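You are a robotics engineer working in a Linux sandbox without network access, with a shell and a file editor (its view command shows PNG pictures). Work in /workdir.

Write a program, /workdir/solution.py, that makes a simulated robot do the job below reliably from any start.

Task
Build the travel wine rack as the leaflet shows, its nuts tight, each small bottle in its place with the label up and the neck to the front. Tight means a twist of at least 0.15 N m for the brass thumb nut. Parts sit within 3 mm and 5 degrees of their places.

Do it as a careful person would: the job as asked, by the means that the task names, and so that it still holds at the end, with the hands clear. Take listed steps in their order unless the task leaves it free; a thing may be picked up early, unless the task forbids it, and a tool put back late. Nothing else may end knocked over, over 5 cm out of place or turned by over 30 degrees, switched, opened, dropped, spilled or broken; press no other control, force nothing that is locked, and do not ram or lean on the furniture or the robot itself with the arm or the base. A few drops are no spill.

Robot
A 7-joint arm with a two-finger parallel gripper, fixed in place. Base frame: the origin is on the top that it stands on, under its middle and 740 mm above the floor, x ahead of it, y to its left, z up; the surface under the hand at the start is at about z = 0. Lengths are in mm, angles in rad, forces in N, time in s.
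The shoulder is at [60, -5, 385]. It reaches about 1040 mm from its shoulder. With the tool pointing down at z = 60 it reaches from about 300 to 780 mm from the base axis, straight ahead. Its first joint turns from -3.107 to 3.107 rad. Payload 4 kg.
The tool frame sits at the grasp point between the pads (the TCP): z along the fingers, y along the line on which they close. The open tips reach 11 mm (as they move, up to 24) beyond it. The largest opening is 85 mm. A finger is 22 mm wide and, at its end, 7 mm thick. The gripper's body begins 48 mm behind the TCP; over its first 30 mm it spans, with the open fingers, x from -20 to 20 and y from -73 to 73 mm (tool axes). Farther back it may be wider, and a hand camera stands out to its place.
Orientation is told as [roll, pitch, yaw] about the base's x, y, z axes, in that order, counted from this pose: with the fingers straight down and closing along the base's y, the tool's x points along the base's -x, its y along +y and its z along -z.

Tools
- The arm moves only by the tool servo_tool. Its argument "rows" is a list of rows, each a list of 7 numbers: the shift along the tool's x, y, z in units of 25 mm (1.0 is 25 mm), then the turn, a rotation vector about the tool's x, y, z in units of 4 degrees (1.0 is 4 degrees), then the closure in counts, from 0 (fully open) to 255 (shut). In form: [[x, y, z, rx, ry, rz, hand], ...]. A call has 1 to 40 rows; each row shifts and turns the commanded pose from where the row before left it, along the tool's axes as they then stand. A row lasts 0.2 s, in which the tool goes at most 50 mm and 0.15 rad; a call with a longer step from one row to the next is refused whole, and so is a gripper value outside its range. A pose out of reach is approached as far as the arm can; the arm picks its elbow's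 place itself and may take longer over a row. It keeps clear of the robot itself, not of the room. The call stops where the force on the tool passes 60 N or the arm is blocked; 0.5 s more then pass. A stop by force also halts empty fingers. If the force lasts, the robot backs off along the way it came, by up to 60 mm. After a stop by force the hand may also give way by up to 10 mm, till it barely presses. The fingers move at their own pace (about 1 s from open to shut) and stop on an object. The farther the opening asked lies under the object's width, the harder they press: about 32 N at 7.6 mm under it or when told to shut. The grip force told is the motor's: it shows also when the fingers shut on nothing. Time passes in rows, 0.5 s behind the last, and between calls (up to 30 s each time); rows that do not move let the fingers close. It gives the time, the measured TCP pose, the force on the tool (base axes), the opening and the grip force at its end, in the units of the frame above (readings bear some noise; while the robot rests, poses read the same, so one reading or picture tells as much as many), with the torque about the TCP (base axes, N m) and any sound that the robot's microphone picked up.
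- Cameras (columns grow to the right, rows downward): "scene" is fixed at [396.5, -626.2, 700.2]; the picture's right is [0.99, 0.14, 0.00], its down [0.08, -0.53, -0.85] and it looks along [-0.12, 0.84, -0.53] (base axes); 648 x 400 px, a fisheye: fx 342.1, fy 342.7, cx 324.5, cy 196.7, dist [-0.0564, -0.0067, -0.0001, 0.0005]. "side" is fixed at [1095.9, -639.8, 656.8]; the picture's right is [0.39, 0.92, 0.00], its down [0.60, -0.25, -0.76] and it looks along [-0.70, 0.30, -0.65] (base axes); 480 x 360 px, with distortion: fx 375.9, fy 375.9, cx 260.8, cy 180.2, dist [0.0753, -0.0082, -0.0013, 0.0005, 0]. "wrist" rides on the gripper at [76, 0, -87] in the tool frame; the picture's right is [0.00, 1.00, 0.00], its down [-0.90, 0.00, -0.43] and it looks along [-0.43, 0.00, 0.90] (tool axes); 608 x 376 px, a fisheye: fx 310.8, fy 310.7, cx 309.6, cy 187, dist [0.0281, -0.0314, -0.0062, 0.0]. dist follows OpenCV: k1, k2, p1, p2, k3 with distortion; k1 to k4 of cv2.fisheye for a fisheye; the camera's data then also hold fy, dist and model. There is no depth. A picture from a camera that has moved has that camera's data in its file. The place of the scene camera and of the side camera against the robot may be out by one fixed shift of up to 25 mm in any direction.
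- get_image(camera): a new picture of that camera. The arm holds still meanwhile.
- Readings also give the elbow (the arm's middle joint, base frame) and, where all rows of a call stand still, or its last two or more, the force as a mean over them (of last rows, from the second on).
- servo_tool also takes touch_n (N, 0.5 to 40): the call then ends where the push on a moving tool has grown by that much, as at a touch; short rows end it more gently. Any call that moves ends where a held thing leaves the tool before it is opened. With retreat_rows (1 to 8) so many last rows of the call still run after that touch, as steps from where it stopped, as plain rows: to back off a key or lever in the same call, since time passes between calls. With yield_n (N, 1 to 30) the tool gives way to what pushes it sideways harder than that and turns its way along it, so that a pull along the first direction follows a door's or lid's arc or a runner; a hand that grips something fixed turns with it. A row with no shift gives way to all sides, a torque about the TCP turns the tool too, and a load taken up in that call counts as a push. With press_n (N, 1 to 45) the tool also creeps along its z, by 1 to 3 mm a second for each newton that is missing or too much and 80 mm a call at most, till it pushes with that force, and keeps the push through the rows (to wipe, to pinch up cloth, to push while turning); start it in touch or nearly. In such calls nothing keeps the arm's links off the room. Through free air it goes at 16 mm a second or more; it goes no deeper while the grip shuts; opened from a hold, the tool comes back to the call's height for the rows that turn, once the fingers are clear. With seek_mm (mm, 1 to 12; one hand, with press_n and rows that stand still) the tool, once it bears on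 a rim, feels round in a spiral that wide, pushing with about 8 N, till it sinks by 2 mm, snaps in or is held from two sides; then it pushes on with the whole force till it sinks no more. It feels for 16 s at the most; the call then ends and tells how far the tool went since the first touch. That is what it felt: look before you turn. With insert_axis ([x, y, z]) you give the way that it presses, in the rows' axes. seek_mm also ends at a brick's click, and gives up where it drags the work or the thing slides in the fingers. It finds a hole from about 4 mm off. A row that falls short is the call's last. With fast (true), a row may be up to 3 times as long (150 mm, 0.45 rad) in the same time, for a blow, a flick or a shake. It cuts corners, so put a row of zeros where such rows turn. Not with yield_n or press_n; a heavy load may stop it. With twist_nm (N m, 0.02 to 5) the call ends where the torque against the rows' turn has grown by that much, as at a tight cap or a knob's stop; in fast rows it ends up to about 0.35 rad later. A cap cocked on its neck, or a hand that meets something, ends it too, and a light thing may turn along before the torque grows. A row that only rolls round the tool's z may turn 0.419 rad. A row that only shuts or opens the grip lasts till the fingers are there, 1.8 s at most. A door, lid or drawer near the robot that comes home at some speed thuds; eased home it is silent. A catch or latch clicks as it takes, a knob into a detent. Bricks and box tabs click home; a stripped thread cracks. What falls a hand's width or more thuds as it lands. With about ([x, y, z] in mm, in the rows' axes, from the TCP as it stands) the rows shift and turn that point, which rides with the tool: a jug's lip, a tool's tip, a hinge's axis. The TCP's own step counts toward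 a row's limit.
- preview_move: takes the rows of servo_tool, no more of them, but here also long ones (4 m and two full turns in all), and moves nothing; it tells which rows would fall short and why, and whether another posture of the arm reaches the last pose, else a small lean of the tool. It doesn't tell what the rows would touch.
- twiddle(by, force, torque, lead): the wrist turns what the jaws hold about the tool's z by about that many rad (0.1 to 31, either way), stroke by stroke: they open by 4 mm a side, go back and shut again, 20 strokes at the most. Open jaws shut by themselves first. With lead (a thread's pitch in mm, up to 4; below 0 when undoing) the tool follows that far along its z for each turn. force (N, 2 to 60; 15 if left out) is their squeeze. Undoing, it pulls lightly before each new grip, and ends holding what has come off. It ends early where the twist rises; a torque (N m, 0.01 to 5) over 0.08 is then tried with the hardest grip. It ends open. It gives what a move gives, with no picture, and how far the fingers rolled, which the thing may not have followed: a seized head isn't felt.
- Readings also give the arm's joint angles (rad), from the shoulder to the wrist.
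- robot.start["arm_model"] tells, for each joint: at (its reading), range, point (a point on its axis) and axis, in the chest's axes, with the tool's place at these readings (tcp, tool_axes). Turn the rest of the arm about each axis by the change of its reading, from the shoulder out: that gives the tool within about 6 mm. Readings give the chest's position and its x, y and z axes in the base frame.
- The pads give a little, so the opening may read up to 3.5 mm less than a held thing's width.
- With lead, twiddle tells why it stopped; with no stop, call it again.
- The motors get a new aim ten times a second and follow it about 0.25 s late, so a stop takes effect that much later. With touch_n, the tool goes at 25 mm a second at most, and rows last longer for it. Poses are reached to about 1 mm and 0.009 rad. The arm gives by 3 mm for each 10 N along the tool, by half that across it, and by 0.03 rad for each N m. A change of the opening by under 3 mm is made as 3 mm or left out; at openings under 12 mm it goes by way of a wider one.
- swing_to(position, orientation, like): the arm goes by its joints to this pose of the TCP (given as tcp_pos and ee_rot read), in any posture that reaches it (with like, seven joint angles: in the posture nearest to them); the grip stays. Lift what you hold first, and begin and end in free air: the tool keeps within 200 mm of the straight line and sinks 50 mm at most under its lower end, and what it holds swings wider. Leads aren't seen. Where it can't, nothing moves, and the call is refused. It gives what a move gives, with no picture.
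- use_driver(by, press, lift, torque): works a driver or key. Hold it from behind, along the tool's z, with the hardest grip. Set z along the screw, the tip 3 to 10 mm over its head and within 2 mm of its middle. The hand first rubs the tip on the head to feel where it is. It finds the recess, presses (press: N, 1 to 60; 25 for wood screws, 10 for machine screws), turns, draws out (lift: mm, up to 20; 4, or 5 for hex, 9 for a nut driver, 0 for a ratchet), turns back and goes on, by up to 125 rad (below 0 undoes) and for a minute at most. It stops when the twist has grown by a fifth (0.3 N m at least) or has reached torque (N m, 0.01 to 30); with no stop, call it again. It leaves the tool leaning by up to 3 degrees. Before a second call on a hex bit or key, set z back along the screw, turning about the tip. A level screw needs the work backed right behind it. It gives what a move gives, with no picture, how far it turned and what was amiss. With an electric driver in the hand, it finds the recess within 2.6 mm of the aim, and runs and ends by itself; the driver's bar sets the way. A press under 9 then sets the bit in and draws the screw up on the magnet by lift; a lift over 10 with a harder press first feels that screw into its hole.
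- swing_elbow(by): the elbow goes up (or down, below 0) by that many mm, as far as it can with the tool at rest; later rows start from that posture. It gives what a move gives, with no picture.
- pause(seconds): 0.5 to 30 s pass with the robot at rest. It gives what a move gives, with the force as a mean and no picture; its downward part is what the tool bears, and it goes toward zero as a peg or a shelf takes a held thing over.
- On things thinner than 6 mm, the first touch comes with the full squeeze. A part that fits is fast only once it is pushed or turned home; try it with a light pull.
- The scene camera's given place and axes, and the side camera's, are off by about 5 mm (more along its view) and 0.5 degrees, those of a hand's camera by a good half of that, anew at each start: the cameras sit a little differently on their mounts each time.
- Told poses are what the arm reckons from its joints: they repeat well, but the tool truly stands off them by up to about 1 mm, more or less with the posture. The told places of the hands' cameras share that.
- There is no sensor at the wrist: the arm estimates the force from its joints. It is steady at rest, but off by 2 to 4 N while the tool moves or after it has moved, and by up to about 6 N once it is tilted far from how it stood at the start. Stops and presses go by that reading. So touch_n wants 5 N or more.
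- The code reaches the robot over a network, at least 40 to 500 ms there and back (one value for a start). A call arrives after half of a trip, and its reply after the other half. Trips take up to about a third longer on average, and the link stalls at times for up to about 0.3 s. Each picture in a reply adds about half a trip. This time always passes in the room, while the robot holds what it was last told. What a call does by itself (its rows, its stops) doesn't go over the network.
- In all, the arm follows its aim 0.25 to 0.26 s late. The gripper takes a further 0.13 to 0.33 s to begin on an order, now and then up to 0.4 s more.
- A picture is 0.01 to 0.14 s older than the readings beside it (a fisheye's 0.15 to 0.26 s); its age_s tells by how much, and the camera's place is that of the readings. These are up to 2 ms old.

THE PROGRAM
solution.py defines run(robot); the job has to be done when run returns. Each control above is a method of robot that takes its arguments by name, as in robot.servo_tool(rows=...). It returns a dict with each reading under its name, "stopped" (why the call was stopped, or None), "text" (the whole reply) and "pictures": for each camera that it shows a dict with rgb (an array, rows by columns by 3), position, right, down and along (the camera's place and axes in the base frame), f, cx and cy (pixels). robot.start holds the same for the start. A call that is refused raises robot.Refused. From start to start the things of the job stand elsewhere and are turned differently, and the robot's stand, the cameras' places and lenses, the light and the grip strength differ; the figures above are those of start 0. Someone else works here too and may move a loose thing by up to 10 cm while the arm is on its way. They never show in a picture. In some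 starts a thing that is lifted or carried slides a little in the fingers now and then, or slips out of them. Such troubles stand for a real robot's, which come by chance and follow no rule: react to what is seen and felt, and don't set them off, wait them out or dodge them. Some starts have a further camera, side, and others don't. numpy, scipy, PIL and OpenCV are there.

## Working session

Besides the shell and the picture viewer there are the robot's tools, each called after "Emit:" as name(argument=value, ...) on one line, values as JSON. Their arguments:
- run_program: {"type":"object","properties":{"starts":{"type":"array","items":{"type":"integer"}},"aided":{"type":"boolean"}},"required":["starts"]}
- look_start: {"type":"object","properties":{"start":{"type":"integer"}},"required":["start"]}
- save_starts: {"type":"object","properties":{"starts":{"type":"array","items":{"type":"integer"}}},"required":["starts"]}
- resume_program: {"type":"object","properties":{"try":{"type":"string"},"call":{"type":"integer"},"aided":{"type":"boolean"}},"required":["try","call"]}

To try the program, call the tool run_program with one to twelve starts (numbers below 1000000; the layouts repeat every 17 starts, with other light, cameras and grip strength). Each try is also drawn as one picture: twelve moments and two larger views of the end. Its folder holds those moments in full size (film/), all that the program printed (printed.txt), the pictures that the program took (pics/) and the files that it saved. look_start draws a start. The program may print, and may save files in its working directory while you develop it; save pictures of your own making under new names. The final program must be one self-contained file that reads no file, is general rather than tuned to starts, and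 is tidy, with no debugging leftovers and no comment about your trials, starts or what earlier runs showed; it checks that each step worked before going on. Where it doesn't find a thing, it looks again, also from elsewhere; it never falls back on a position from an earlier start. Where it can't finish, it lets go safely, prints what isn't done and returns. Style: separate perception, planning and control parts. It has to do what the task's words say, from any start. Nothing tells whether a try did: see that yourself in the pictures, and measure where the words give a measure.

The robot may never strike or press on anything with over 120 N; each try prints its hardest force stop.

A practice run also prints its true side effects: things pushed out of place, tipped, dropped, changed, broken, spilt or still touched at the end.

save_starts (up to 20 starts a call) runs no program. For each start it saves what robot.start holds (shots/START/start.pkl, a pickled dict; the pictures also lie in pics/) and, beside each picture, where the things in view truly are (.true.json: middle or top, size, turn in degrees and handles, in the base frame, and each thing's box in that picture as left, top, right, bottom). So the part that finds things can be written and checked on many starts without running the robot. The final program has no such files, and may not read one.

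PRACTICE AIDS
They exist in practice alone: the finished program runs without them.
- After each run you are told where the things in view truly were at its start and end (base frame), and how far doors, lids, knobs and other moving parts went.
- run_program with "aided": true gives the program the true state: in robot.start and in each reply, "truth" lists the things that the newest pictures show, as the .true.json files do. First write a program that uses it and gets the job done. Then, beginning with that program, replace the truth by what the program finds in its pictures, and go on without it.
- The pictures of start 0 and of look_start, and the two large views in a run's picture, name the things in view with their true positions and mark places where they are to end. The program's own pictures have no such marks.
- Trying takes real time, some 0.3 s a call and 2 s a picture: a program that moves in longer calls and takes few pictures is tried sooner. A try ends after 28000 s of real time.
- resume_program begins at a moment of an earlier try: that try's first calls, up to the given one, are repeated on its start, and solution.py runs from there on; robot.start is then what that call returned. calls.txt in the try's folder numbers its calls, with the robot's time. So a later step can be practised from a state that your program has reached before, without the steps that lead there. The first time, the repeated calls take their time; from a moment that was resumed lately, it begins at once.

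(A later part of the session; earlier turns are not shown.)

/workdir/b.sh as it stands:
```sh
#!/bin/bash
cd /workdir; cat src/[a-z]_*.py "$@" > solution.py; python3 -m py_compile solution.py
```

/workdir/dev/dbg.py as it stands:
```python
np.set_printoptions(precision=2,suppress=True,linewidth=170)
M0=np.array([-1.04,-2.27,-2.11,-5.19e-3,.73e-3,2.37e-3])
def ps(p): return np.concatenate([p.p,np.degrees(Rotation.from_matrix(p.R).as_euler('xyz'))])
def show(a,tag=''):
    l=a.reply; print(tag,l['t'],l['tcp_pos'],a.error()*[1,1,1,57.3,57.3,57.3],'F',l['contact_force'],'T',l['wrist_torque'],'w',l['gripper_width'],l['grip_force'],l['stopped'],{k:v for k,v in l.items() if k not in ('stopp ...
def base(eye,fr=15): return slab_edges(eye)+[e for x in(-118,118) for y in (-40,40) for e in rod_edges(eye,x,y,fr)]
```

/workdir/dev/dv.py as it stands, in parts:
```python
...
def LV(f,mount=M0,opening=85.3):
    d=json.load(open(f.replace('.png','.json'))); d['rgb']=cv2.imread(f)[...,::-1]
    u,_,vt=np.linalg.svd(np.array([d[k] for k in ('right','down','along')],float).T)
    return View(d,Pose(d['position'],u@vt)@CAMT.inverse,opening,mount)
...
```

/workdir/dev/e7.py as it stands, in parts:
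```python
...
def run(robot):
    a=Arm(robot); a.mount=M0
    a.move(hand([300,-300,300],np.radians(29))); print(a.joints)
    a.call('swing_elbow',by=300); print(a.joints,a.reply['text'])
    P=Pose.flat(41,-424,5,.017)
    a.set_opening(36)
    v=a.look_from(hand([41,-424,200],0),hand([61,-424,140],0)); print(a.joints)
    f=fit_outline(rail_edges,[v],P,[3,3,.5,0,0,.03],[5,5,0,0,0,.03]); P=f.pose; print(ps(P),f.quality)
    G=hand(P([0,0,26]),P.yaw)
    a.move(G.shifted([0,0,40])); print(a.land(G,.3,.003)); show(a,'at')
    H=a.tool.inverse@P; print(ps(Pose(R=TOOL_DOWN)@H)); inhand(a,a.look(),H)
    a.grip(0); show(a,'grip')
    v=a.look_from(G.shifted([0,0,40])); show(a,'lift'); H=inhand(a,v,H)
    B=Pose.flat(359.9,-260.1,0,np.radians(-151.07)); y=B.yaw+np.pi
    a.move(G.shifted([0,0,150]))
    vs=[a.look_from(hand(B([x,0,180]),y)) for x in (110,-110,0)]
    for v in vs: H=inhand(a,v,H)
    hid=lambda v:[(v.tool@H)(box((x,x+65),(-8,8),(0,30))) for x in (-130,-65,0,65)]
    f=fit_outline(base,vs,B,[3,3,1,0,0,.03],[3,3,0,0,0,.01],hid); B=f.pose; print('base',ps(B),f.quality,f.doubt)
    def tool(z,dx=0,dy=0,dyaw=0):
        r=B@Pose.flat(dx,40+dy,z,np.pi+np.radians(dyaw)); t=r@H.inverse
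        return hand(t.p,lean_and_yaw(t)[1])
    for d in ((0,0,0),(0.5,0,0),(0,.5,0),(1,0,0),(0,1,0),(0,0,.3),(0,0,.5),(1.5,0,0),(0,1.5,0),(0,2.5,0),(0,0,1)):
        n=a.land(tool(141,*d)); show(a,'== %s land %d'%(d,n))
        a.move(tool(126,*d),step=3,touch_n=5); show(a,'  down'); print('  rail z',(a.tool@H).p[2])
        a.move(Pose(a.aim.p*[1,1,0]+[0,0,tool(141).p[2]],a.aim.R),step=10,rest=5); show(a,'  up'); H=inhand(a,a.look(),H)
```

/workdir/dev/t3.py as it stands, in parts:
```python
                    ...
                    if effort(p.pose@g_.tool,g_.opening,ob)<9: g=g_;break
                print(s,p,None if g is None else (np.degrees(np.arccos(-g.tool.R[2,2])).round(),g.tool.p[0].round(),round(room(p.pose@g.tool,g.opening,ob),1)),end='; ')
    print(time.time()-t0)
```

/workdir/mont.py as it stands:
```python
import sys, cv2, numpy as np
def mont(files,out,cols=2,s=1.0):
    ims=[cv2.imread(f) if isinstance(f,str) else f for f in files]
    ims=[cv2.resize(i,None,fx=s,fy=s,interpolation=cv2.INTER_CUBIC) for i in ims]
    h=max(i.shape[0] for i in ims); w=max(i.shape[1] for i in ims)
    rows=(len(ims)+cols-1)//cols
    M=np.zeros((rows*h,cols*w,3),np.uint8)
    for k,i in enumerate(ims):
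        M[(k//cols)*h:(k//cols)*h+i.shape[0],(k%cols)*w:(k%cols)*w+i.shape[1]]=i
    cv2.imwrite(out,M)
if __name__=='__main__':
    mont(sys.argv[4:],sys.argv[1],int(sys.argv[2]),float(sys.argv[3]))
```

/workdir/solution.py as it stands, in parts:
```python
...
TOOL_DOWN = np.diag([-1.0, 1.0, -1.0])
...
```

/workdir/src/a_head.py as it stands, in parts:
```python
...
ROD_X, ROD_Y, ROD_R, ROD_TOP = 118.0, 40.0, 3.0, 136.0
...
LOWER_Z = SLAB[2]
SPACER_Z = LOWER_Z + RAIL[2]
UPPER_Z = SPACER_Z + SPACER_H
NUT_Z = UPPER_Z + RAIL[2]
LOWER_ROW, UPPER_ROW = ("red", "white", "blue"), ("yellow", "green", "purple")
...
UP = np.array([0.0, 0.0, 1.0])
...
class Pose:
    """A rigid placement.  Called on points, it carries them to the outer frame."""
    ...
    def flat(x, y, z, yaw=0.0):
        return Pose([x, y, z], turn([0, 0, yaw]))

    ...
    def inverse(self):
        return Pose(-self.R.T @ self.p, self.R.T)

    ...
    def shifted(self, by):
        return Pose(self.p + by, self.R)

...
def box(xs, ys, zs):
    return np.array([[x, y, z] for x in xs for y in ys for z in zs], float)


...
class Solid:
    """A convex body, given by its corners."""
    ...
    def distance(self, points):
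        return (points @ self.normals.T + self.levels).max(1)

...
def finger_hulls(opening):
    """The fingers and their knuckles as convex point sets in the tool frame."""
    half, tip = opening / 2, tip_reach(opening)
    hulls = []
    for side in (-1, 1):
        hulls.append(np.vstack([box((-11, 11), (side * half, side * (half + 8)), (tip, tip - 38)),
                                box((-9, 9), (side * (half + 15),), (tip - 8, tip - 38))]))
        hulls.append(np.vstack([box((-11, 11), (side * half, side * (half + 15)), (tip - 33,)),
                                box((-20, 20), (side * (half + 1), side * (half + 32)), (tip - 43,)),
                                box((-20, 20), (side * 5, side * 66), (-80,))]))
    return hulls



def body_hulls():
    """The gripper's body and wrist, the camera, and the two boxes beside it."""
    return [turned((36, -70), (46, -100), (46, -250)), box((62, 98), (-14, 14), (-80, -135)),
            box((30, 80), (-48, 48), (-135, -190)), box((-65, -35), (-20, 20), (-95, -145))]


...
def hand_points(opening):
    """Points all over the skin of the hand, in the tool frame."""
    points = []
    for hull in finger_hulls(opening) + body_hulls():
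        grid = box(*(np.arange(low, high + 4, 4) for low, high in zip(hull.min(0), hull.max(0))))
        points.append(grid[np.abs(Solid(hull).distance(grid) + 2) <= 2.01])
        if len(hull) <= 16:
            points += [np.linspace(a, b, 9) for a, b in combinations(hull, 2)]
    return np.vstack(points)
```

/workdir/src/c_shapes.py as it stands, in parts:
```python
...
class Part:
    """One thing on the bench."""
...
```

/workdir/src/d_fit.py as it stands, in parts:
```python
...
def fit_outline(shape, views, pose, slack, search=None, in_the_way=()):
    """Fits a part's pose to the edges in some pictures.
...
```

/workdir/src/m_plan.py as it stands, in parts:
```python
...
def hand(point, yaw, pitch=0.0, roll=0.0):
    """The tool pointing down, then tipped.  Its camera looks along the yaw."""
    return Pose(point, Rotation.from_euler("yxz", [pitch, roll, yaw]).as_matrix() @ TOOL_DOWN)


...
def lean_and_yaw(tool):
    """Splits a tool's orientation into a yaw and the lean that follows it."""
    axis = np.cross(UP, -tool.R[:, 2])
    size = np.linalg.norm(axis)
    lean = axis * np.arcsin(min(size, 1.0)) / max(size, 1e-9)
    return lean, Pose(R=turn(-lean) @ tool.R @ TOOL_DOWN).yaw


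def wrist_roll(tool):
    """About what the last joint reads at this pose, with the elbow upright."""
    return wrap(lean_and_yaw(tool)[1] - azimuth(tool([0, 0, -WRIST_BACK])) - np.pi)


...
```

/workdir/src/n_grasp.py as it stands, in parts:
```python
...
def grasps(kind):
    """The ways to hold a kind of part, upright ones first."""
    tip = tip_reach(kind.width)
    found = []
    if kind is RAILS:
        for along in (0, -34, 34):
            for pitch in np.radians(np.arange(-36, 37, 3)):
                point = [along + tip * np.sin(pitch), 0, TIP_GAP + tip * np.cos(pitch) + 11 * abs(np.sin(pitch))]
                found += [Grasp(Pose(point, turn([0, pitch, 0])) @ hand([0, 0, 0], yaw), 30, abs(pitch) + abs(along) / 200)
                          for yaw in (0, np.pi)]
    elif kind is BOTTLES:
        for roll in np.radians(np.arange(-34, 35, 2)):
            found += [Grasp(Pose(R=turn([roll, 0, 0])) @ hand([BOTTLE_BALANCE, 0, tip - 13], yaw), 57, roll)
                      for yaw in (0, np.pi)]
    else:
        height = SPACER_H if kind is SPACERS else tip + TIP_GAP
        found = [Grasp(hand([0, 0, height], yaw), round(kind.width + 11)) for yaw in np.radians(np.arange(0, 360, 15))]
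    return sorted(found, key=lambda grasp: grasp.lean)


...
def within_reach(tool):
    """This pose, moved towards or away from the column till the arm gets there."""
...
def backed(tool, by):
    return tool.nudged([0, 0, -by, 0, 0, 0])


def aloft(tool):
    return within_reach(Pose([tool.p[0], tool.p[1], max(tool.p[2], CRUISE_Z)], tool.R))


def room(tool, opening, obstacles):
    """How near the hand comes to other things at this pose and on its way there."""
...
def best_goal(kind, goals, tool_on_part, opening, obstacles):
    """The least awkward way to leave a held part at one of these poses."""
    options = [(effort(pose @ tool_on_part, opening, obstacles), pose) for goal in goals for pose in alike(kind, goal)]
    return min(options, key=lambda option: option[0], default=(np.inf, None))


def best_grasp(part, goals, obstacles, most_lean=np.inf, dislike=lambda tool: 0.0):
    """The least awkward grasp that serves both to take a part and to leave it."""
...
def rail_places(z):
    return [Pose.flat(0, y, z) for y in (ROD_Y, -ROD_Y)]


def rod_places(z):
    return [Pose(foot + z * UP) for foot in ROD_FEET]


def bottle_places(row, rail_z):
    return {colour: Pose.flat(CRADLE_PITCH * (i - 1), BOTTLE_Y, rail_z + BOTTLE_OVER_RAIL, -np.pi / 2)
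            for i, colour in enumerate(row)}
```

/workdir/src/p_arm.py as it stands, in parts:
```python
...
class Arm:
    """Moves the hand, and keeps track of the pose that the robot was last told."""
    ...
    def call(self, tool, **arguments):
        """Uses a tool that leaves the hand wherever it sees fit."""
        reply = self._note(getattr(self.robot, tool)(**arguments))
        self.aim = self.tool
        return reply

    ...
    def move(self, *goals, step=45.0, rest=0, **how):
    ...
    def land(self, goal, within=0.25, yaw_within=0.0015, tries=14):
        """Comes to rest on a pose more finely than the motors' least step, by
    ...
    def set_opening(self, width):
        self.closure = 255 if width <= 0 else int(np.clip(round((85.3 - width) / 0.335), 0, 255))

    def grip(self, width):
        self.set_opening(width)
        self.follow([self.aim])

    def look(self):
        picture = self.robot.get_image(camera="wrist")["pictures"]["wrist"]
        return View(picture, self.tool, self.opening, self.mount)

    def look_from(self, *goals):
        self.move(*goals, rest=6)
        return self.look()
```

View /workdir/v/a.png

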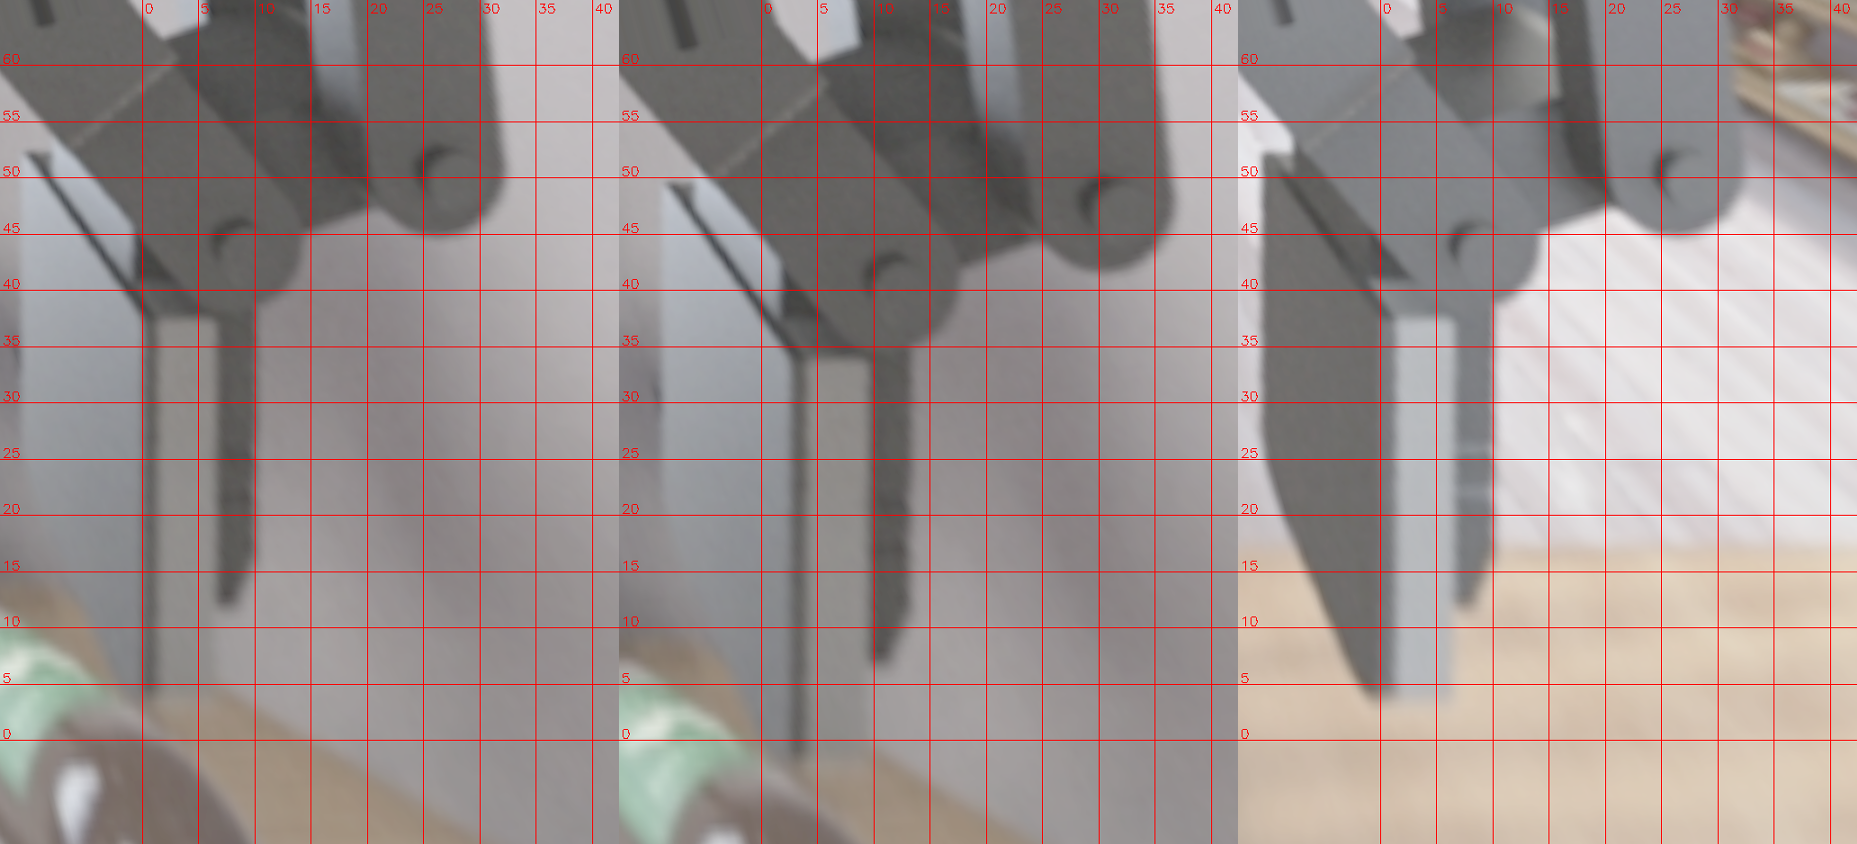

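```bash
cd /workdir; python3 - <<'E'
s=open('src/a_head.py').read()
a=s.index("    for side in (-1, 1):\n        hulls.append(np.vstack([box((-11, 11), (side * half, side * (half + 8))"); b=s.index("    return hulls\n",a)
s=s[:a]+'''    for side in (-1, 1):
        hulls.append(np.vstack([box((-11, 11), (side * half, side * (half + 7.5)), (tip, tip - 38)),
                                box((-8, 8), (side * (half + 13.7),), (tip - 9, tip - 38))]))
        hulls.append(np.vstack([box((-14, 14), (side * half, side * (half + 14)), (tip - 38,)),
                                box((-12, 12), (side * (half + 31),), (tip - 46,)),
                                box((-20, 20), (side * 8, side * 66), (-80,))]))
'''+s[b:]
s=s.replace("grid = box(*(np.arange(low, high + 4, 4) for","grid = box(*(np.arange(low, high + 5, 5) for").replace("Solid(hull).distance(grid) + 2) <= 2.01","Solid(hull).distance(grid) + 2.5) <= 2.51").replace("(46, -250))","(46, -190))")
open('src/a_head.py','w').write(s)
s=open('src/n_grasp.py').read()
s=s.replace("tip - 13], yaw), 57, roll)","tip - 15], yaw), 56, roll)")
open('src/n_grasp.py','w').write(s)
s=open('dev/t3.py').read()
s=s.replace("print(s,p,None if g is None else (np.degrees(np.arccos(-g.tool.R[2,2])).round(),g.tool.p[0].round(),round(room(p.pose@g.tool,g.opening,ob),1)),end='; ')","print(*([s,p] if ob else []),None if g is None else '%.0f/%.0f/%.1f'%(np.degrees(np.arccos(-g.tool.R[2,2])),g.tool.p[0],room(p.pose@g.tool,g.opening,ob)),end='; ')")
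open('dev/t3.py','w').write(s)
E
python3 dev/t3.py
cat > src/e_scene.py <<'E'


# =============================================================================
# Perception: what is where
# =============================================================================
LYING_SLACK = np.array([4.0, 4.0, 0.7, 1e-4, 1e-4, 0.03])
ROUND_SLACK = np.array([4.0, 4.0, 0.7, 1e-4, 1e-4, 0.0])
BASE_SLACK = np.array([3.0, 3.0, 0.5, 1e-3, 1e-3, 0.02])
HOLD_SLACK = {RAILS: [2.0, 0.6, 1.0, 0.003, 0.02, 0.006], BOTTLES: [2.0, 0.5, 1.0, 0.0, 0.02, 0.006],
              SPACERS: [1.0, 0.5, 0.5, 0.004, 0.01, 0.0], NUTS: [1.0, 0.5, 0.4, 0.002, 0.005, 0.0]}


class Scene:
    """What the robot believes to be on the bench and in its hand."""

    def __init__(self):
        self.base, self.parts = None, []
        self.held, self.hold = None, None

    def others(self, *but):
        return [part for part in self.parts + [self.base] if part is not None and part not in but]

    def fit(self, part, views, slack, search=None):
        if self.held:
            self.held.pose = views[-1].tool @ self.hold
        return fit_outline(part.kind.outline, views, part.pose, slack, search, self.others(part))

    def move_base(self, pose):
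        shift = pose @ self.base.pose.inverse
        for part in self.parts:
            if part.fitted:
                part.pose = shift @ part.pose
        self.base.pose = pose
E
cat > dev/e8.py <<'E'
import pickle,os,sys
def stub(sc):
    sc.base=Part(BASE,Pose.flat(359.9,-260.1,0,np.radians(-151.07)))
    for c,x,y,w in (('green',-63,-290,-179),('red',11,-285,1),('blue',85,-288,-179),('yellow',635,-270,0),('purple',709,-274,180),('white',783,-270,0)):
        sc.parts.append(Part(BOTTLES,Pose.flat(x,y,29.5,np.radians(w+90)),c))
    for x,y,w in ((41,-424,1),(41,-478,1),(681,-409,0),(681,-463,0)): sc.parts.append(Part(RAILS,Pose.flat(x,y,5,np.radians(w))))
    for x,y in ((151,-216),(151,-266),(569,-202),(569,-252)): sc.parts.append(Part(SPACERS,Pose.flat(x,y,5)))
    for x,y in ((152,-316),(153,-366),(569,-302),(569,-352)): sc.parts.append(Part(NUTS,Pose.flat(x,y,5)))
def rep(tag,f,ref): print('  ',tag,ps(ref.inverse@f.pose),'q%.2f'%f.quality,f.doubt[:3],{str(k):round(float(v),1) for k,v in f.shares.items()})
class H:
    def __init__(s,robot):
        s.a=Arm(robot); s.a.mount=M0; s.sc=Scene(); stub(s.sc)
    def cruise(s,goal,**k):
        a=s.a; a.move(aloft(a.aim),aloft(goal))
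        if abs(a.joints[2])>.5: a.call('swing_elbow',by=300)
        a.move(goal,**k)
    def inhand(s,v):
        sc=s.sc; p=sc.held; f=sc.fit(p,[v],HOLD_SLACK[p.kind],[2,1,1,0,0,0]); rep('hand',f,v.tool@s.H0); sc.hold=v.tool.inverse@f.pose; p.pose=f.pose
    def take(s,p,goals,dis=lambda t:0):
        a,sc=s.a,s.sc; g=best_grasp(p,goals,sc.others(p),dislike=dis); s.g=g
        print('== take',p,'lean',np.degrees(g.lean),'J7',wrist_roll(p.pose@g.tool))
        rnd=p.kind in (SPACERS,NUTS)
        if rnd: p.pose=Pose.flat(*p.pose.p,lean_and_yaw(p.pose@g.tool)[1]); g=s.g=grasps(p.kind)[0]
        a.set_opening(g.opening); s.cruise(within_reach(backed(p.pose@g.tool,130)),rest=6); vs=[a.look()]
        sl=ROUND_SLACK if rnd else LYING_SLACK
        f=sc.fit(p,vs,sl,[6,6,0,0,0,0 if rnd else .03]); rep('far',f,p.pose); p.pose=f.pose
        vs=[a.look_from(backed(p.pose@g.tool,45))]
        f=sc.fit(p,vs,sl,[2,2,0,0,0,0]); rep('near',f,p.pose); p.pose=f.pose
        a.move(p.pose@g.tool,step=5,touch_n=6); show(a,'down')
        a.land(p.pose@g.tool,.3,.003,5)
        f=sc.fit(p,[a.look()],sl); rep('at',f,p.pose); p.pose=f.pose
        Hh=a.tool.inverse@p.pose; print('   off',ps(g.tool@Hh))
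        a.grip(0); show(a,'grip'); sc.held=p; sc.hold=s.H0=Hh
        v=a.look_from(a.aim.shifted(40*UP)); show(a,'lift'); s.inhand(v)
    def over(s,place,z):
        a,sc=s.a,s.sc; p=sc.held
        c,goal=best_goal(p.kind,[sc.base.pose@place],sc.hold.inverse,s.g.opening,sc.others(p)); place=sc.base.pose.inverse@goal
        print('   effort',c,'J7',wrist_roll(goal@sc.hold.inverse))
        tool=lambda z: sc.base.pose@Pose([*place.p[:2],z],place.R)@sc.hold.inverse
        s.cruise(tool(z),rest=6); v=a.look(); s.inhand(v)
        f=sc.fit(sc.base,[v],BASE_SLACK,[3,3,0,0,0,.01]); rep('base',f,sc.base.pose); sc.move_base(f.pose)
        return place,tool
    def release(s,place):
        a,sc=s.a,s.sc; p=sc.held
        a.grip(s.g.opening); show(a,'open'); sc.held=None; p.fitted=True; p.pose=sc.base.pose@place
        s.check(p)
    def check(s,p):
        a,sc=s.a,s.sc
        a.move(backed(a.aim,50),step=12); v=a.look_from(backed(a.aim,60))
        f=sc.fit(sc.base,[v],BASE_SLACK,[2,2,0,0,0,0]); rep('base',f,sc.base.pose); sc.move_base(f.pose)
        f=sc.fit(p,[v],[3,3,.5,.05,.01,.03] if p.kind is BOTTLES else [.3,.3,4,0,.01*(p.kind is RAILS),0],[3,0,0,0,0,0] if p.kind is BOTTLES else [0,0,8,0,0,0]); rep('check',f,p.pose)
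    def thread(s,place):
        a,sc=s.a,s.sc; p=sc.held
        place,tool=s.over(place,ROD_TOP+28)
        for k in range(5):
            n=a.land(tool(ROD_TOP+4),tries=6); show(a,'over %d'%n)
            st=a.move(tool(ROD_TOP-7),step=3,touch_n=6); show(a,'probe'); print('   z',(a.tool@sc.hold).p[2])
            if p.kind is NUTS: return place
            if not st: break
        s.inhand(a.look_from(a.aim))
        a.move(tool(place.p[2]+4),step=5,touch_n=12); show(a,'slide')
        a.move(tool(place.p[2]-3),step=2,touch_n=6); show(a,'seat'); print('   z',(a.tool@sc.hold).p[2],place.p[2])
        s.release(place)
    def bottle(s,place):
        a,sc=s.a,s.sc
        place,tool=s.over(place,place.p[2]+60)
        a.move(tool(place.p[2]+4),step=5,touch_n=8); show(a,'down')
        a.land(tool(place.p[2]+4),.3,.003,5)
        a.move(tool(place.p[2]-3),step=1,touch_n=5); show(a,'seat'); print('   z',(a.tool@sc.hold).p[2],place.p[2])
        s.release(place)
def run(robot):
    h=H(robot); sc=h.sc; a=h.a; P=sc.parts
    B=lambda pl:[sc.base.pose@pl]
    for p,pl in zip(P[6:8],rail_places(LOWER_Z)): h.take(p,B(pl)); h.thread(pl)
    pl=bottle_places(LOWER_ROW,LOWER_Z)
    for p,c in ((P[1],'red'),(P[2],'white')): h.take(p,B(pl[c])); h.bottle(pl[c])
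    for p,pl in zip(P[10:14],rod_places(SPACER_Z)): h.take(p,B(pl)); h.thread(pl)
    for p,pl in zip(P[8:10],rail_places(UPPER_Z)): h.take(p,B(pl)); h.thread(pl)
    pl=rod_places(NUT_Z)[0]
    h.take(P[14],B(pl),lambda t:abs(t.R[0,1])); pl=h.thread(pl)
    for i in range(4):
        r=a.call('twiddle',by=25,force=15,torque=.25,lead=1.0); print(r['text']); show(a,'tw')
        a.look()
E
./b.sh dev/dbg.py dev/e8.py
```

```text
8625
0 green bottle 0/-20/7.9; 0/-20/15.0; 0 red bottle 0/-20/7.7; 0/-20/15.0; 0 blue bottle 0/-20/3.7; 0/-20/15.0; 0 rail 0/0/3.2; 0/0/15.0; 0 rail 0/0/14.2; 0/0/15.0; 0 white bottle None; 12/-20/15.0; 0 purple bottle 0/-20/7.8; 0/-20/15.0; 0 yellow bottle 0/-20/7.8; 0/-20/15.0; 0 rail 6/-3/10.3; 6/-3/15.0; 0 rail 12/-5/12.8; 12/-5/15.0; 0.9187526702880859
1 green bottle 0/-20/8.7; 0/-20/15.0; 1 red bottle 0/-20/7.2; 0/-20/15.0; 1 blue bottle 0/-20/3.7; 0/-20/15.0; 1 rail 0/0/3.1; 0/0/15.0; 1 rail 0/0/14.7; 0/0/15.0; 1 white bottle None; 22/-20/15.0; 1 purple bottle 6/-20/4.2; 6/-20/15.0; 1 yellow bottle 0/-20/7.8; 0/-20/15.0; 1 rail 15/-6/5.6; 15/-6/15.0; 1 rail 24/-10/10.6; 24/-10/15.0; 0.7336437702178955
3 green bottle 0/-20/7.5; 0/-20/15.0; 3 red bottle 0/-20/7.5; 0/-20/15.0; 3 blue bottle 0/-20/3.7; 0/-20/15.0; 3 rail 0/0/4.0; 0/0/15.0; 3 rail 0/0/14.1; 0/0/15.0; 3 white bottle None; 34/-20/15.0; 3 purple bottle None; 14/-20/15.0; 3 yellow bottle 4/-20/6.8; 4/-20/15.0; 3 rail 24/-44/1.8; 24/-10/15.0; 3 rail 33/-13/8.2; 33/-13/15.0; 1.1356678009033203
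4 green bottle 0/-20/8.4; 0/-20/15.0; 4 red bottle 0/-20/7.2; 0/-20/15.0; 4 blue bottle None; 22/-20/15.0; 4 rail 0/0/2.8; 0/0/15.0; 4 rail 0/0/14.3; 0/0/15.0; 4 white bottle 4/-20/6.3; 4/-20/15.0; 4 purple bottle 0/-20/7.3; 0/-20/15.0; 4 yellow bottle 0/-20/7.3; 0/-20/15.0; 4 rail 0/0/10.4; 0/0/15.0; 4 rail 3/-1/13.7; 3/-1/15.0; 0.8946897983551025
5 green bottle 0/-20/7.8; 0/-20/15.0; 5 red bottle 0/-20/7.8; 0/-20/15.0; 5 blue bottle 0/-20/4.7; 0/-20/15.0; 5 rail 0/0/2.9; 0/0/15.0; 5 rail 0/0/14.8; 0/0/15.0; 5 white bottle None; 34/-20/15.0; 5 purple bottle None; 14/-20/15.0; 5 yellow bottle 4/-20/7.8; 4/-20/15.0; 5 rail 27/-45/1.6; 24/-10/15.0; 5 rail 33/-13/8.2; 33/-13/15.0; 1.2496998310089111
10 green bottle 0/-20/8.4; 0/-20/15.0; 10 red bottle 0/-20/7.7; 0/-20/15.0; 10 blue bottle 2/-20/5.6; 2/-20/15.0; 10 rail 0/0/2.9; 0/0/15.0; 10 rail 0/0/14.3; 0/0/15.0; 10 white bottle 4/-20/6.5; 4/-20/15.0; 10 purple bottle 0/-20/7.8; 0/-20/15.0; 10 yellow bottle 0/-20/7.8; 0/-20/15.0; 10 rail 0/0/10.3; 0/0/15.0; 10 rail 6/-3/12.8; 6/-3/15.0; 0.3523416519165039
```

Emit:
run_program(starts=[0], aided=true)

```text
start 0: the program crashed; ended at 205 s after 114 calls; force stops 0; side effects: none; picture: runs/010_start0/film.png
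truly, at the start (base frame, mm): marble rack base middle [358.0, -259.0, 68.0], turned -151.0 degrees; small green-labelled bottle middle [-63.0, -290.0, 30.0], turned -179.0 degrees; small red-labelled bottle middle [11.0, -285.0, 30.0], turned 1.0 degrees; small blue-labelled bottle middle [85.0, -288.0, 30.0], turned -179.0 degrees; walnut rail middle [41.0, -424.0, 20.0], turned 1.0 degrees; brass spacer middle [151.0, -216.0, 31.0], turned 1.0 degrees; walnut rail middle [41.0, -478.0, 20.0], turned 1.0 degrees; brass spacer middle [151.0, -266.0, 31.0], turned 1.0 degrees; small white-labelled bottle middle [783.0, -270.0, 30.0], turned 0.0 degrees; small purple-labelled bottle middle [709.0, -274.0, 30.0], turned 180.0 degrees; small yellow-labelled bottle middle [635.0, -270.0, 30.0], turned 0.0 degrees; walnut rail middle [681.0, -409.0, 20.0], turned 0.0 degrees; brass spacer middle [569.0, -202.0, 31.0], turned 0.0 degrees; walnut rail middle [681.0, -463.0, 20.0], turned 0.0 degrees; brass spacer middle [569.0, -252.0, 31.0], turned 0.0 degrees; brass thumb nut middle [152.0, -316.0, 16.0], turned 1.0 degrees
truly, at the end (base frame, mm): marble rack base middle [358.0, -259.0, 68.0], turned -151.0 degrees; small green-labelled bottle middle [-63.0, -290.0, 30.0], turned -179.0 degrees; small red-labelled bottle middle [400.0, -194.0, 59.0], turned 28.0 degrees; small blue-labelled bottle middle [340.0, -226.0, 59.0], turned 28.0 degrees; walnut rail middle [377.0, -295.0, 31.0], turned -151.0 degrees; brass spacer middle [151.0, -216.0, 31.0], turned 1.0 degrees; walnut rail middle [339.0, -224.0, 31.0], turned -151.0 degrees; brass spacer middle [151.0, -266.0, 31.0], turned 1.0 degrees; small white-labelled bottle middle [783.0, -270.0, 30.0], turned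 0.0 degrees; small purple-labelled bottle middle [709.0, -274.0, 30.0], turned 180.0 degrees; small yellow-labelled bottle middle [635.0, -270.0, 30.0], turned 0.0 degrees; walnut rail middle [681.0, -409.0, 20.0], turned 0.0 degrees; brass spacer middle [569.0, -202.0, 31.0], turned 0.0 degrees; walnut rail middle [681.0, -463.0, 20.0], turned 0.0 degrees; brass spacer middle [569.0, -252.0, 31.0], turned 0.0 degrees; brass thumb nut middle [152.0, -316.0, 16.0], turned 1.0 degrees
': 1.0, 'label1': 1.0, 'label0': 1.0}
   off [-0.09 -0.12  0.46  0.11 -0.17  0.02]
grip 177.1 [86.0, -268.5, 36.6] [-0.29 -0.33  0.69  0.17  0.17 -0.05] F [-0.9, -0.5, -0.7] T [0.21, -0.27, 0.21] w 49.1 31.3 None {'mean force': [-1.02, -1.06, -0.34]}
lift 179.1 [86.0, -267.9, 76.8] [-0.29  0.27  0.89  0.17  0.28 -0.05] F [0.9, -0.2, -5.3] T [0.15, 0.2, 0.13] w 49.1 31.7 None {'mean force': [0.94, -0.08, -4.89]}
   hand [ 0.15  0.69 -0.15  0.   -0.12 -0.02] q0.93 [0.09 0.07 0.14] {'body': 0.8, 'collar': 1.0, 'cap': 1.0, 'label1': 1.0, 'label0': 0.9}
   effort inf J7 2.747302550012029
   hand [-1.17 -0.23 -0.12  0.    0.04 -0.03] q0.92 [0.1  0.07 0.14] {'body': 0.8, 'collar': 1.0, 'cap': 1.0, 'label1': 1.0, 'label0': 0.8}
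   base [-0.05 -0.56  0.05 -0.02  0.01  0.01] q0.85 [0.12 0.09 0.18] {'rod': 0.9, 'slab': 0.9, 'tip': 0.8}
down 193.1 [351.7, -243.9, 66.6] [ 0.97  0.1  -1.14 -0.1  -0.08 -0.25] F [0.0, -1.0, -3.6] T [0.21, 0.16, 0.46] w 49.1 31.1 None {}
seat 200.3 [350.5, -243.9, 66.0] [0. 0. 0. 0. 0. 0.] F [0.1, 0.7, -2.9] T [0.12, 0.1, 0.08] w 49.1 31.1 stopped in row 6: the force on the tool changed by as much as was asked; the commanded pose now lies on the row's line, as far along as the tool got {'stopped in row 6': "the force on the tool changed by as much as was asked; the commanded pose now lies on the row's line, as far along as the tool got"}
   z 60.05126812396547 57.50000000000004
open 201.4 [350.6, -244.0, 66.1] [ 0.1 -0.1  0.1  0.   0.   0. ] F [0.2, 0.5, 0.2] T [0.12, 0.08, 0.09] w 56.7 0.1 None {'mean force': [0.19, 0.6, -0.71]}
   base [-0.26  0.17 -0.05 -0.01  0.01  0.01] q0.87 [0.12 0.1  0.21] {'rod': 0.8, 'slab': 0.9, 'tip': 1.0}
   check [-0.52 -0.21  0.26 -0.    0.23 -0.61] q0.86 [0.16 0.14 0.35] {'body': 0.6, 'heel': 0.0, 'collar': 1.0, 'cap': 1.0, 'label1': 1.0, 'label0': 1.0}
Traceback (most recent call last):
  File "solution.py", line 956, in run
    for p,pl in zip(P[10:14],rod_places(SPACER_Z)): h.take(p,B(pl)); h.thread(pl)
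                                                    ~~~~~~^^^^^^^^^
  File "solution.py", line 900, in take
    print('== take',p,'lean',np.degrees(g.lean),'J7',wrist_roll(p.pose@g.tool))
                                        ^^^^^^
AttributeError: 'NoneType' object has no attribute 'lean'
```

```bash
cd /workdir; cat > pr.sh <<'E'
#!/bin/bash
# compact print of a run's log
sed -e "s/{'mean force.*//; s/stopped in row \([0-9]*\): the force on the tool changed.*/TOUCH \1/; s/  */ /g; s/'//g" runs/$(ls runs | grep "^$(printf %03d $1)_")/printed.txt | cut -c1-${2:-170}
E
chmod +x pr.sh; ./pr.sh 10 | head -75
```

```text
== take rail lean 0.0 J7 -1.5085616719578894
 far [ 1.17 -1.06 0.15 0. -0. -0.21] q0.99 [0.21 0.07 0.4 ] {hole: 0.9, lip: 1.0, top: 1.0, end: 1.0}
 near [ 0.08 0.1 0.15 -0. -0. -0.02] q0.98 [0.21 0.04 0.25] {hole: 1.0, lip: 0.9, top: 1.0, end: 1.0}
down 14.9 [41.7, -424.1, 31.9] [-0.57 0.84 -0.25 0. -0.17 0.03] F [0.9, -0.2, -0.6] T [0.13, 0.14, 0.4] w 30.5 0.0 None {}
 at [-0.08 0.28 0.08 0. 0. 0. ] q0.93 [0.15 0.05 0.21] {lip: 0.9, top: 0.9}
 off [ 0.01 0.24 0.33 -0. 0.17 -0.03]
grip 19.9 [42.0, -425.0, 32.0] [-0.27 -0.06 -0.15 -0.11 -0.12 0.03] F [-0.2, -0.3, -0.9] T [0.13, 0.03, 0.24] w 15.9 31.9 None 
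lift 21.9 [41.5, -424.9, 72.4] [-0.77 0.04 0.25 0. -0.17 0.03] F [1.6, 0.0, -1.2] T [0.15, 0.36, 0.0] w 15.9 32.0 None 
 hand [ 0.61 -0.54 -0.66 0.01 -0.21 0.07] q0.85 [0.52 0.1 0.46] {lip: 0.6, top: 0.9}
 effort 0.0266773727748307 J7 1.2495479077056908
 hand [-1.27 0.82 -0.6 0.01 -0.36 0.08] q0.88 [0.17 0.1 0.21] {lip: 0.7, top: 0.9}
 base [-0.05 0.06 -0.05 -0. 0.01 -0.03] q0.99 [0.29 0.1 0.38] {rod: 0.9, slab: 1.0}
over 3 40.5 [377.8, -294.9, 166.6] [ 0.2 -0.03 -0.46 0.25 -0.23 0.06] F [-0.5, 0.7, -1.6] T [0.07, 0.2, 0.06] w 15.9 32.0 None 
probe 41.9 [377.3, -295.1, 155.7] [-0.3 -0.23 -0.36 0.2 -0.13 0.06] F [-0.2, 0.0, -0.6] T [-0.02, 0.09, 0.27] w 15.9 31.9 None {}
 z 128.5955671149073
 hand [-1.02 0.73 -0.3 0.01 -0.52 0.08] q0.87 [0.17 0.1 0.23] {lip: 0.6, top: 0.9}
slide 49.1 [377.9, -294.7, 45.6] [ 0.09 0.16 -0.16 0.16 -0.09 0.06] F [-0.1, -0.5, -0.6] T [0.2, 0.16, 0.36] w 15.9 31.9 None {}
seat 50.6 [377.9, -294.4, 43.1] [0. 0. 0. 0. 0. 0.] F [0.0, -0.3, 0.8] T [-0.02, 0.24, 0.21] w 15.9 31.5 TOUCH 4
 z 16.286538274792868 15.0
open 51.8 [377.7, -294.4, 42.9] [-0.2 0. -0.2 0.02 -0.51 -0. ] F [0.0, -0.4, 0.1] T [0.14, 0.15, 0.25] w 30.5 0.1 None 
 base [-0.01 -0.09 -0.07 0. 0. -0.03] q0.98 [0.39 0.08 0.31] {rod: 0.9, slab: 1.0}
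 check [-0.14 -0.15 0.84 0. -0.27 0. ] q0.98 [0.2 0.05 0.55] {hole: 0.8, lip: 0.9, top: 1.0, end: 1.0}
== take rail lean 0.0 J7 -1.5136149946524715
 far [ 1.95 -1.22 0.2 -0. -0. -0.16] q1.00 [0.22 0.06 0.41] {hole: 1.0, lip: 1.0, top: 1.0, end: 1.0}
 near [-0.36 0.18 0.21 -0. -0. -0.02] q1.00 [0.22 0.04 0.26] {hole: 1.0, lip: 1.0, top: 1.0, end: 1.0}
down 71.0 [43.4, -478.9, 31.1] [ 0.79 0.11 -1.16 0.23 0. -0.25] F [0.1, -0.3, -1.1] T [-0.08, 0.02, 0.21] w 30.5 0.1 None {}
 at [-0.02 0.18 -0.21 -0. -0. -0. ] q0.88 [0.16 0.04 0.2 ] {lip: 0.7, top: 0.9}
 off [ 0.02 0.22 0.55 -0.11 -0.06 0.13]
grip 76.0 [42.7, -479.1, 31.5] [ 0.09 -0.09 -0.76 0.11 0.06 -0.13] F [0.9, -0.5, -1.0] T [0.13, 0.21, 0.37] w 15.9 31.7 None 
lift 78.0 [43.0, -478.8, 71.5] [ 0.39 0.21 -0.76 0.11 0.06 -0.13] F [0.3, -0.6, -0.9] T [0.15, -0.05, 0.07] w 15.9 31.9 None 
 hand [ 0.32 -0.58 -0.22 -0.01 0.2 0.09] q0.91 [0.42 0.11 0.38] {lip: 0.8, top: 0.9}
 effort 0.029380299315407338 J7 1.1728501234776338
 hand [-0.93 0.94 0.35 -0.02 -0.24 0.02] q0.88 [0.15 0.1 0.2 ] {lip: 0.7, top: 0.9}
 base [-0.23 0.05 0.01 0. -0. 0.03] q0.98 [0.43 0.1 0.44] {rod: 0.7, slab: 1.0}
over 3 96.1 [339.3, -224.4, 165.7] [-0.02 0. -0.14 -0.17 -0.01 -0.07] F [1.2, -0.6, -2.0] T [0.51, 0.19, 0.04] w 15.9 31.9 None 
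probe 97.5 [339.3, -224.2, 154.7] [-0.02 0.2 -0.14 -0.01 -0.06 -0.07] F [0.2, -0.4, -0.6] T [0.42, 0.22, 0.33] w 15.9 31.9 None {}
 z 128.7594898584068
 hand [-0.86 0.79 0.36 -0.03 -0.4 0.03] q0.87 [0.16 0.11 0.21] {lip: 0.7, top: 0.9}
slide 104.7 [339.6, -224.1, 44.8] [ 0.2 0.43 -0.03 -0.19 0.29 -0. ] F [-1.9, -1.5, 1.4] T [0.19, 0.1, 0.22] w 15.9 32.7 None {}
seat 106.1 [339.6, -224.5, 42.5] [0. 0. 0. 0. 0. 0.] F [0.0, -0.8, 1.0] T [0.19, 0.08, 0.2] w 15.9 31.6 TOUCH 4
 z 16.566683114959936 15.000000000000007
open 107.7 [340.6, -224.2, 42.5] [ 1. 0.3 0. 0.37 -0.32 0. ] F [1.3, -0.5, 0.5] T [0.41, 0.27, 0.22] w 30.5 0.0 None 
 base [ 0.18 -0.16 0.14 -0. -0. 0.03] q0.95 [0.47 0.08 0.33] {rod: 0.8, slab: 1.0}
 check [-0.06 0.16 0.23 -0. -0.11 0. ] q0.95 [0.26 0.06 0.6 ] {hole: 0.9, lip: 0.8, top: 1.0, end: 0.5}
== take red bottle lean 0.0 J7 0.17563358758355907
 far [-1.26 -1.33 -0.54 0. 0. -0.33] q0.94 [0.15 0.12 0.36] {body: 0.9, crown: 1.0, heel: 1.0, collar: 0.5, cap: 1.0, label1: 1.0, label0: 1.0}
 near [ 0.2 0.38 0.44 -0. 0. 0.05] q0.85 [0.12 0.09 0.21] {body: 0.8, crown: 1.0, heel: 0.4, collar: 0.5, cap: 1.0, label1: 0.9, label0: 1.0}
down 123.0 [13.8, -306.3, 33.5] [ 1.58 -0.26 -2.09 0.29 -0.23 0.16] F [0.7, -1.0, -1.3] T [0.1, 0.37, 0.25] w 56.4 0.1 None {}
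 at [ 0.11 -0.38 0.59 -0. 0. 0.16] q0.77 [0.13 0.17 0.18] {body: 0.6, heel: 0.0, label0: 0.9, label1: 0.9}
 off [ 0.07 -0.58 1.48 0.11 -0. 0.18]
grip 132.3 [12.0, -306.0, 34.8] [-0.22 0.04 -0.79 0. -0.11 -0.02] F [0.4, 0.6, -1.0] T [0.1, 0.0, -0.07] w 49.1 31.3 None 
lift 134.2 [12.1, -305.7, 75.2] [-0.12 0.34 -0.39 0. -0.11 -0.02] F [3.1, -0.1, -3.5] T [0.4, 0.36, -0.08] w 49.1 31.1 None 
 hand [-1.16 0.18 0.48 0. 0.8 0.07] q0.90 [0.19 0.14 0.15] {body: 0.8, heel: 0.8, label0: 1.0, label1: 0.9}
 effort 0.030304488161749247 J7 -0.5203561956595353
 hand [-1.47 0.73 0.61 0. 0.78 0.09] q0.87 [0.17 0.16 0.14] {body: 0.8, heel: 0.7, label0: 0.9, label1: 0.9}
 base [0.48 0.32 0.06 0.01 0. 0.06] q0.93 [0.1 0.07 0.2 ] {rod: 0.9, slab: 1.0, tip: 0.7}
down 143.5 [410.3, -212.0, 66.1] [ 0.02 -0.62 0.65 0.17 -0.23 -0.25] F [0.6, -1.3, -3.0] T [0.27, 0.18, 0.31] w 49.1 31.2 None {}
seat 154.6 [410.4, -211.5, 64.2] [0. 0. 0. 0. 0. 0.] F [1.5, 0.3, -3.7] T [0.18, 0.12, 0.06] w 49.1 31.5 TOUCH 6
 z 60.26468053163403 57.500000000000036
open 155.8 [410.5, -211.6, 64.5] [ 0.1 -0.1 0.3 0.15 0.08 0. ] F [1.4, -0.4, -1.4] T [0.16, 0.21, -0.11] w 56.4 0.1 None 
 base [-0.26 0.16 0.2 0.03 0.03 -0.06] q0.94 [0.11 0.08 0.24] {rod: 0.9, slab: 1.0, tip: 0.8}
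 check [ 0.57 -0.32 0.2 -0.01 -0.08 -0.03] q0.91 [0.21 0.12 0.36] {body: 0.9, crown: 1.0, heel: 1.0, collar: 0.4, cap: 0.9, label1: 1.0, label0: 1.0}
== take blue bottle lean 2.0 J7 -0.033343135859319695
 far [ 0.46 1.86 -0.36 -0. -0. -0.33] q0.82 [0.14 0.16 0.38] {body: 0.6, heel: 0.2, collar: 1.0, cap: 0.8, label1: 1.0, label0: 1.0}
 near [-0.26 -0.06 0.57 -0. -0. 0.19] q0.86 [0.13 0.08 0.22] {body: 0.8, heel: 0.4, collar: 0.9, cap: 1.0, label1: 0.8, label0: 1.0}
down 169.8 [86.2, -267.8, 36.5] [-0.09 0.37 0.59 0.17 0.11 -0.33] F [0.6, -0.9, -0.7] T [0.23, 0.28, 0.2] w 56.4 0.0 None {}
 at [ 0.12 -0.24 0.99 -0. -0. -0.02] q0.94 [0.07 0.07 0.13] {body: 0.8, collar: 1.0, cap: 1.0, label1: 1.0, label0: 1.0}
 off [-0.09 -0.12 0.46 0.11 -0.17 0.02]
grip 177.1 [86.0, -268.5, 36.6] [-0.29 -0.33 0.69 0.17 0.17 -0.05] F [-0.9, -0.5, -0.7] T [0.21, -0.27, 0.21] w 49.1 31.3 None 
lift 179.1 [86.0, -267.9, 76.8] [-0.29 0.27 0.89 0.17 0.28 -0.05] F [0.9, -0.2, -5.3] T [0.15, 0.2, 0.13] w 49.1 31.7 None 
 hand [ 0.15 0.69 -0.15 0. -0.12 -0.02] q0.93 [0.09 0.07 0.14] {body: 0.8, collar: 1.0, cap: 1.0, label1: 1.0, label0: 0.9}
 effort inf J7 2.747302550012029
 hand [-1.17 -0.23 -0.12 0. 0.04 -0.03] q0.92 [0.1 0.07 0.14] {body: 0.8, collar: 1.0, cap: 1.0, label1: 1.0, label0: 0.8}
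 base [-0.05 -0.56 0.05 -0.02 0.01 0.01] q0.85 [0.12 0.09 0.18] {rod: 0.9, slab: 0.9, tip: 0.8}
down 193.1 [351.7, -243.9, 66.6] [ 0.97 0.1 -1.14 -0.1 -0.08 -0.25] F [0.0, -1.0, -3.6] T [0.21, 0.16, 0.46] w 49.1 31.1 None {}
```

```bash
cd /workdir; ls runs/010_start0/pics | grep wrist.png | head -12 | tr '\n' ' '; head -30 runs/010_start0/calls.txt | tr '\n' ';'; cat > dev/t2.py <<'E'
exec(open('/workdir/dev/dv.py').read())
fs=sorted(glob.glob('runs/010*/pics/*_wrist.png'))
for f in fs[1:8]:
    v=LV(f); print(f[-13:-10],ps(Pose(v.tool.p,v.tool.R@TOOL_DOWN)))
mont([cv2.imread(f)[:,230:390] for f in fs[3:7]],'v/a.png',4,2.8)
E
python3 dev/t2.py
```

```text
000_wrist.png 005_wrist.png 008_wrist.png 013_wrist.png 016_wrist.png 021_wrist.png 030_wrist.png 038_wrist.png 043_wrist.png 046_wrist.png 051_wrist.png 054_wrist.png 1 5.2 s servo_tool;2 7.1 s swing_elbow;3 10.0 s servo_tool;4 10.0 s get_image;5 12.4 s servo_tool;6 12.4 s get_image;7 14.9 s servo_tool;8 16.5 s servo_tool;9 18.4 s servo_tool;10 18.5 s get_image;11 19.9 s servo_tool;12 21.9 s servo_tool;13 21.9 s get_image;14 28.9 s servo_tool;15 30.7 s swing_elbow;16 32.8 s servo_tool;17 32.9 s get_image;18 34.6 s servo_tool;19 36.6 s servo_tool;20 38.5 s servo_tool;21 40.5 s servo_tool;22 41.9 s servo_tool;23 43.8 s servo_tool;24 43.9 s get_image;25 49.1 s servo_tool;26 50.6 s servo_tool;27 51.8 s servo_tool;28 53.4 s servo_tool;29 55.5 s servo_tool;30 55.6 s get_image;005 [  40.84 -423.87  162.32   -0.06   -0.16    0.99]
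008 [  41.7  -425.     77.48   -0.07   -0.14    0.99]
013 [  42.53 -425.27   32.11   -0.04   -0.16    0.97]
016 [  42.12 -425.19   72.3    -0.06   -0.15    0.97]
021 [ 380.35 -295.59  190.93   -0.22   -0.02 -151.15]
030 [ 378.42 -295.69  155.9    -0.06    0.45 -150.95]
038 [ 378.79 -295.25  152.75    0.11    0.64 -150.97]
```

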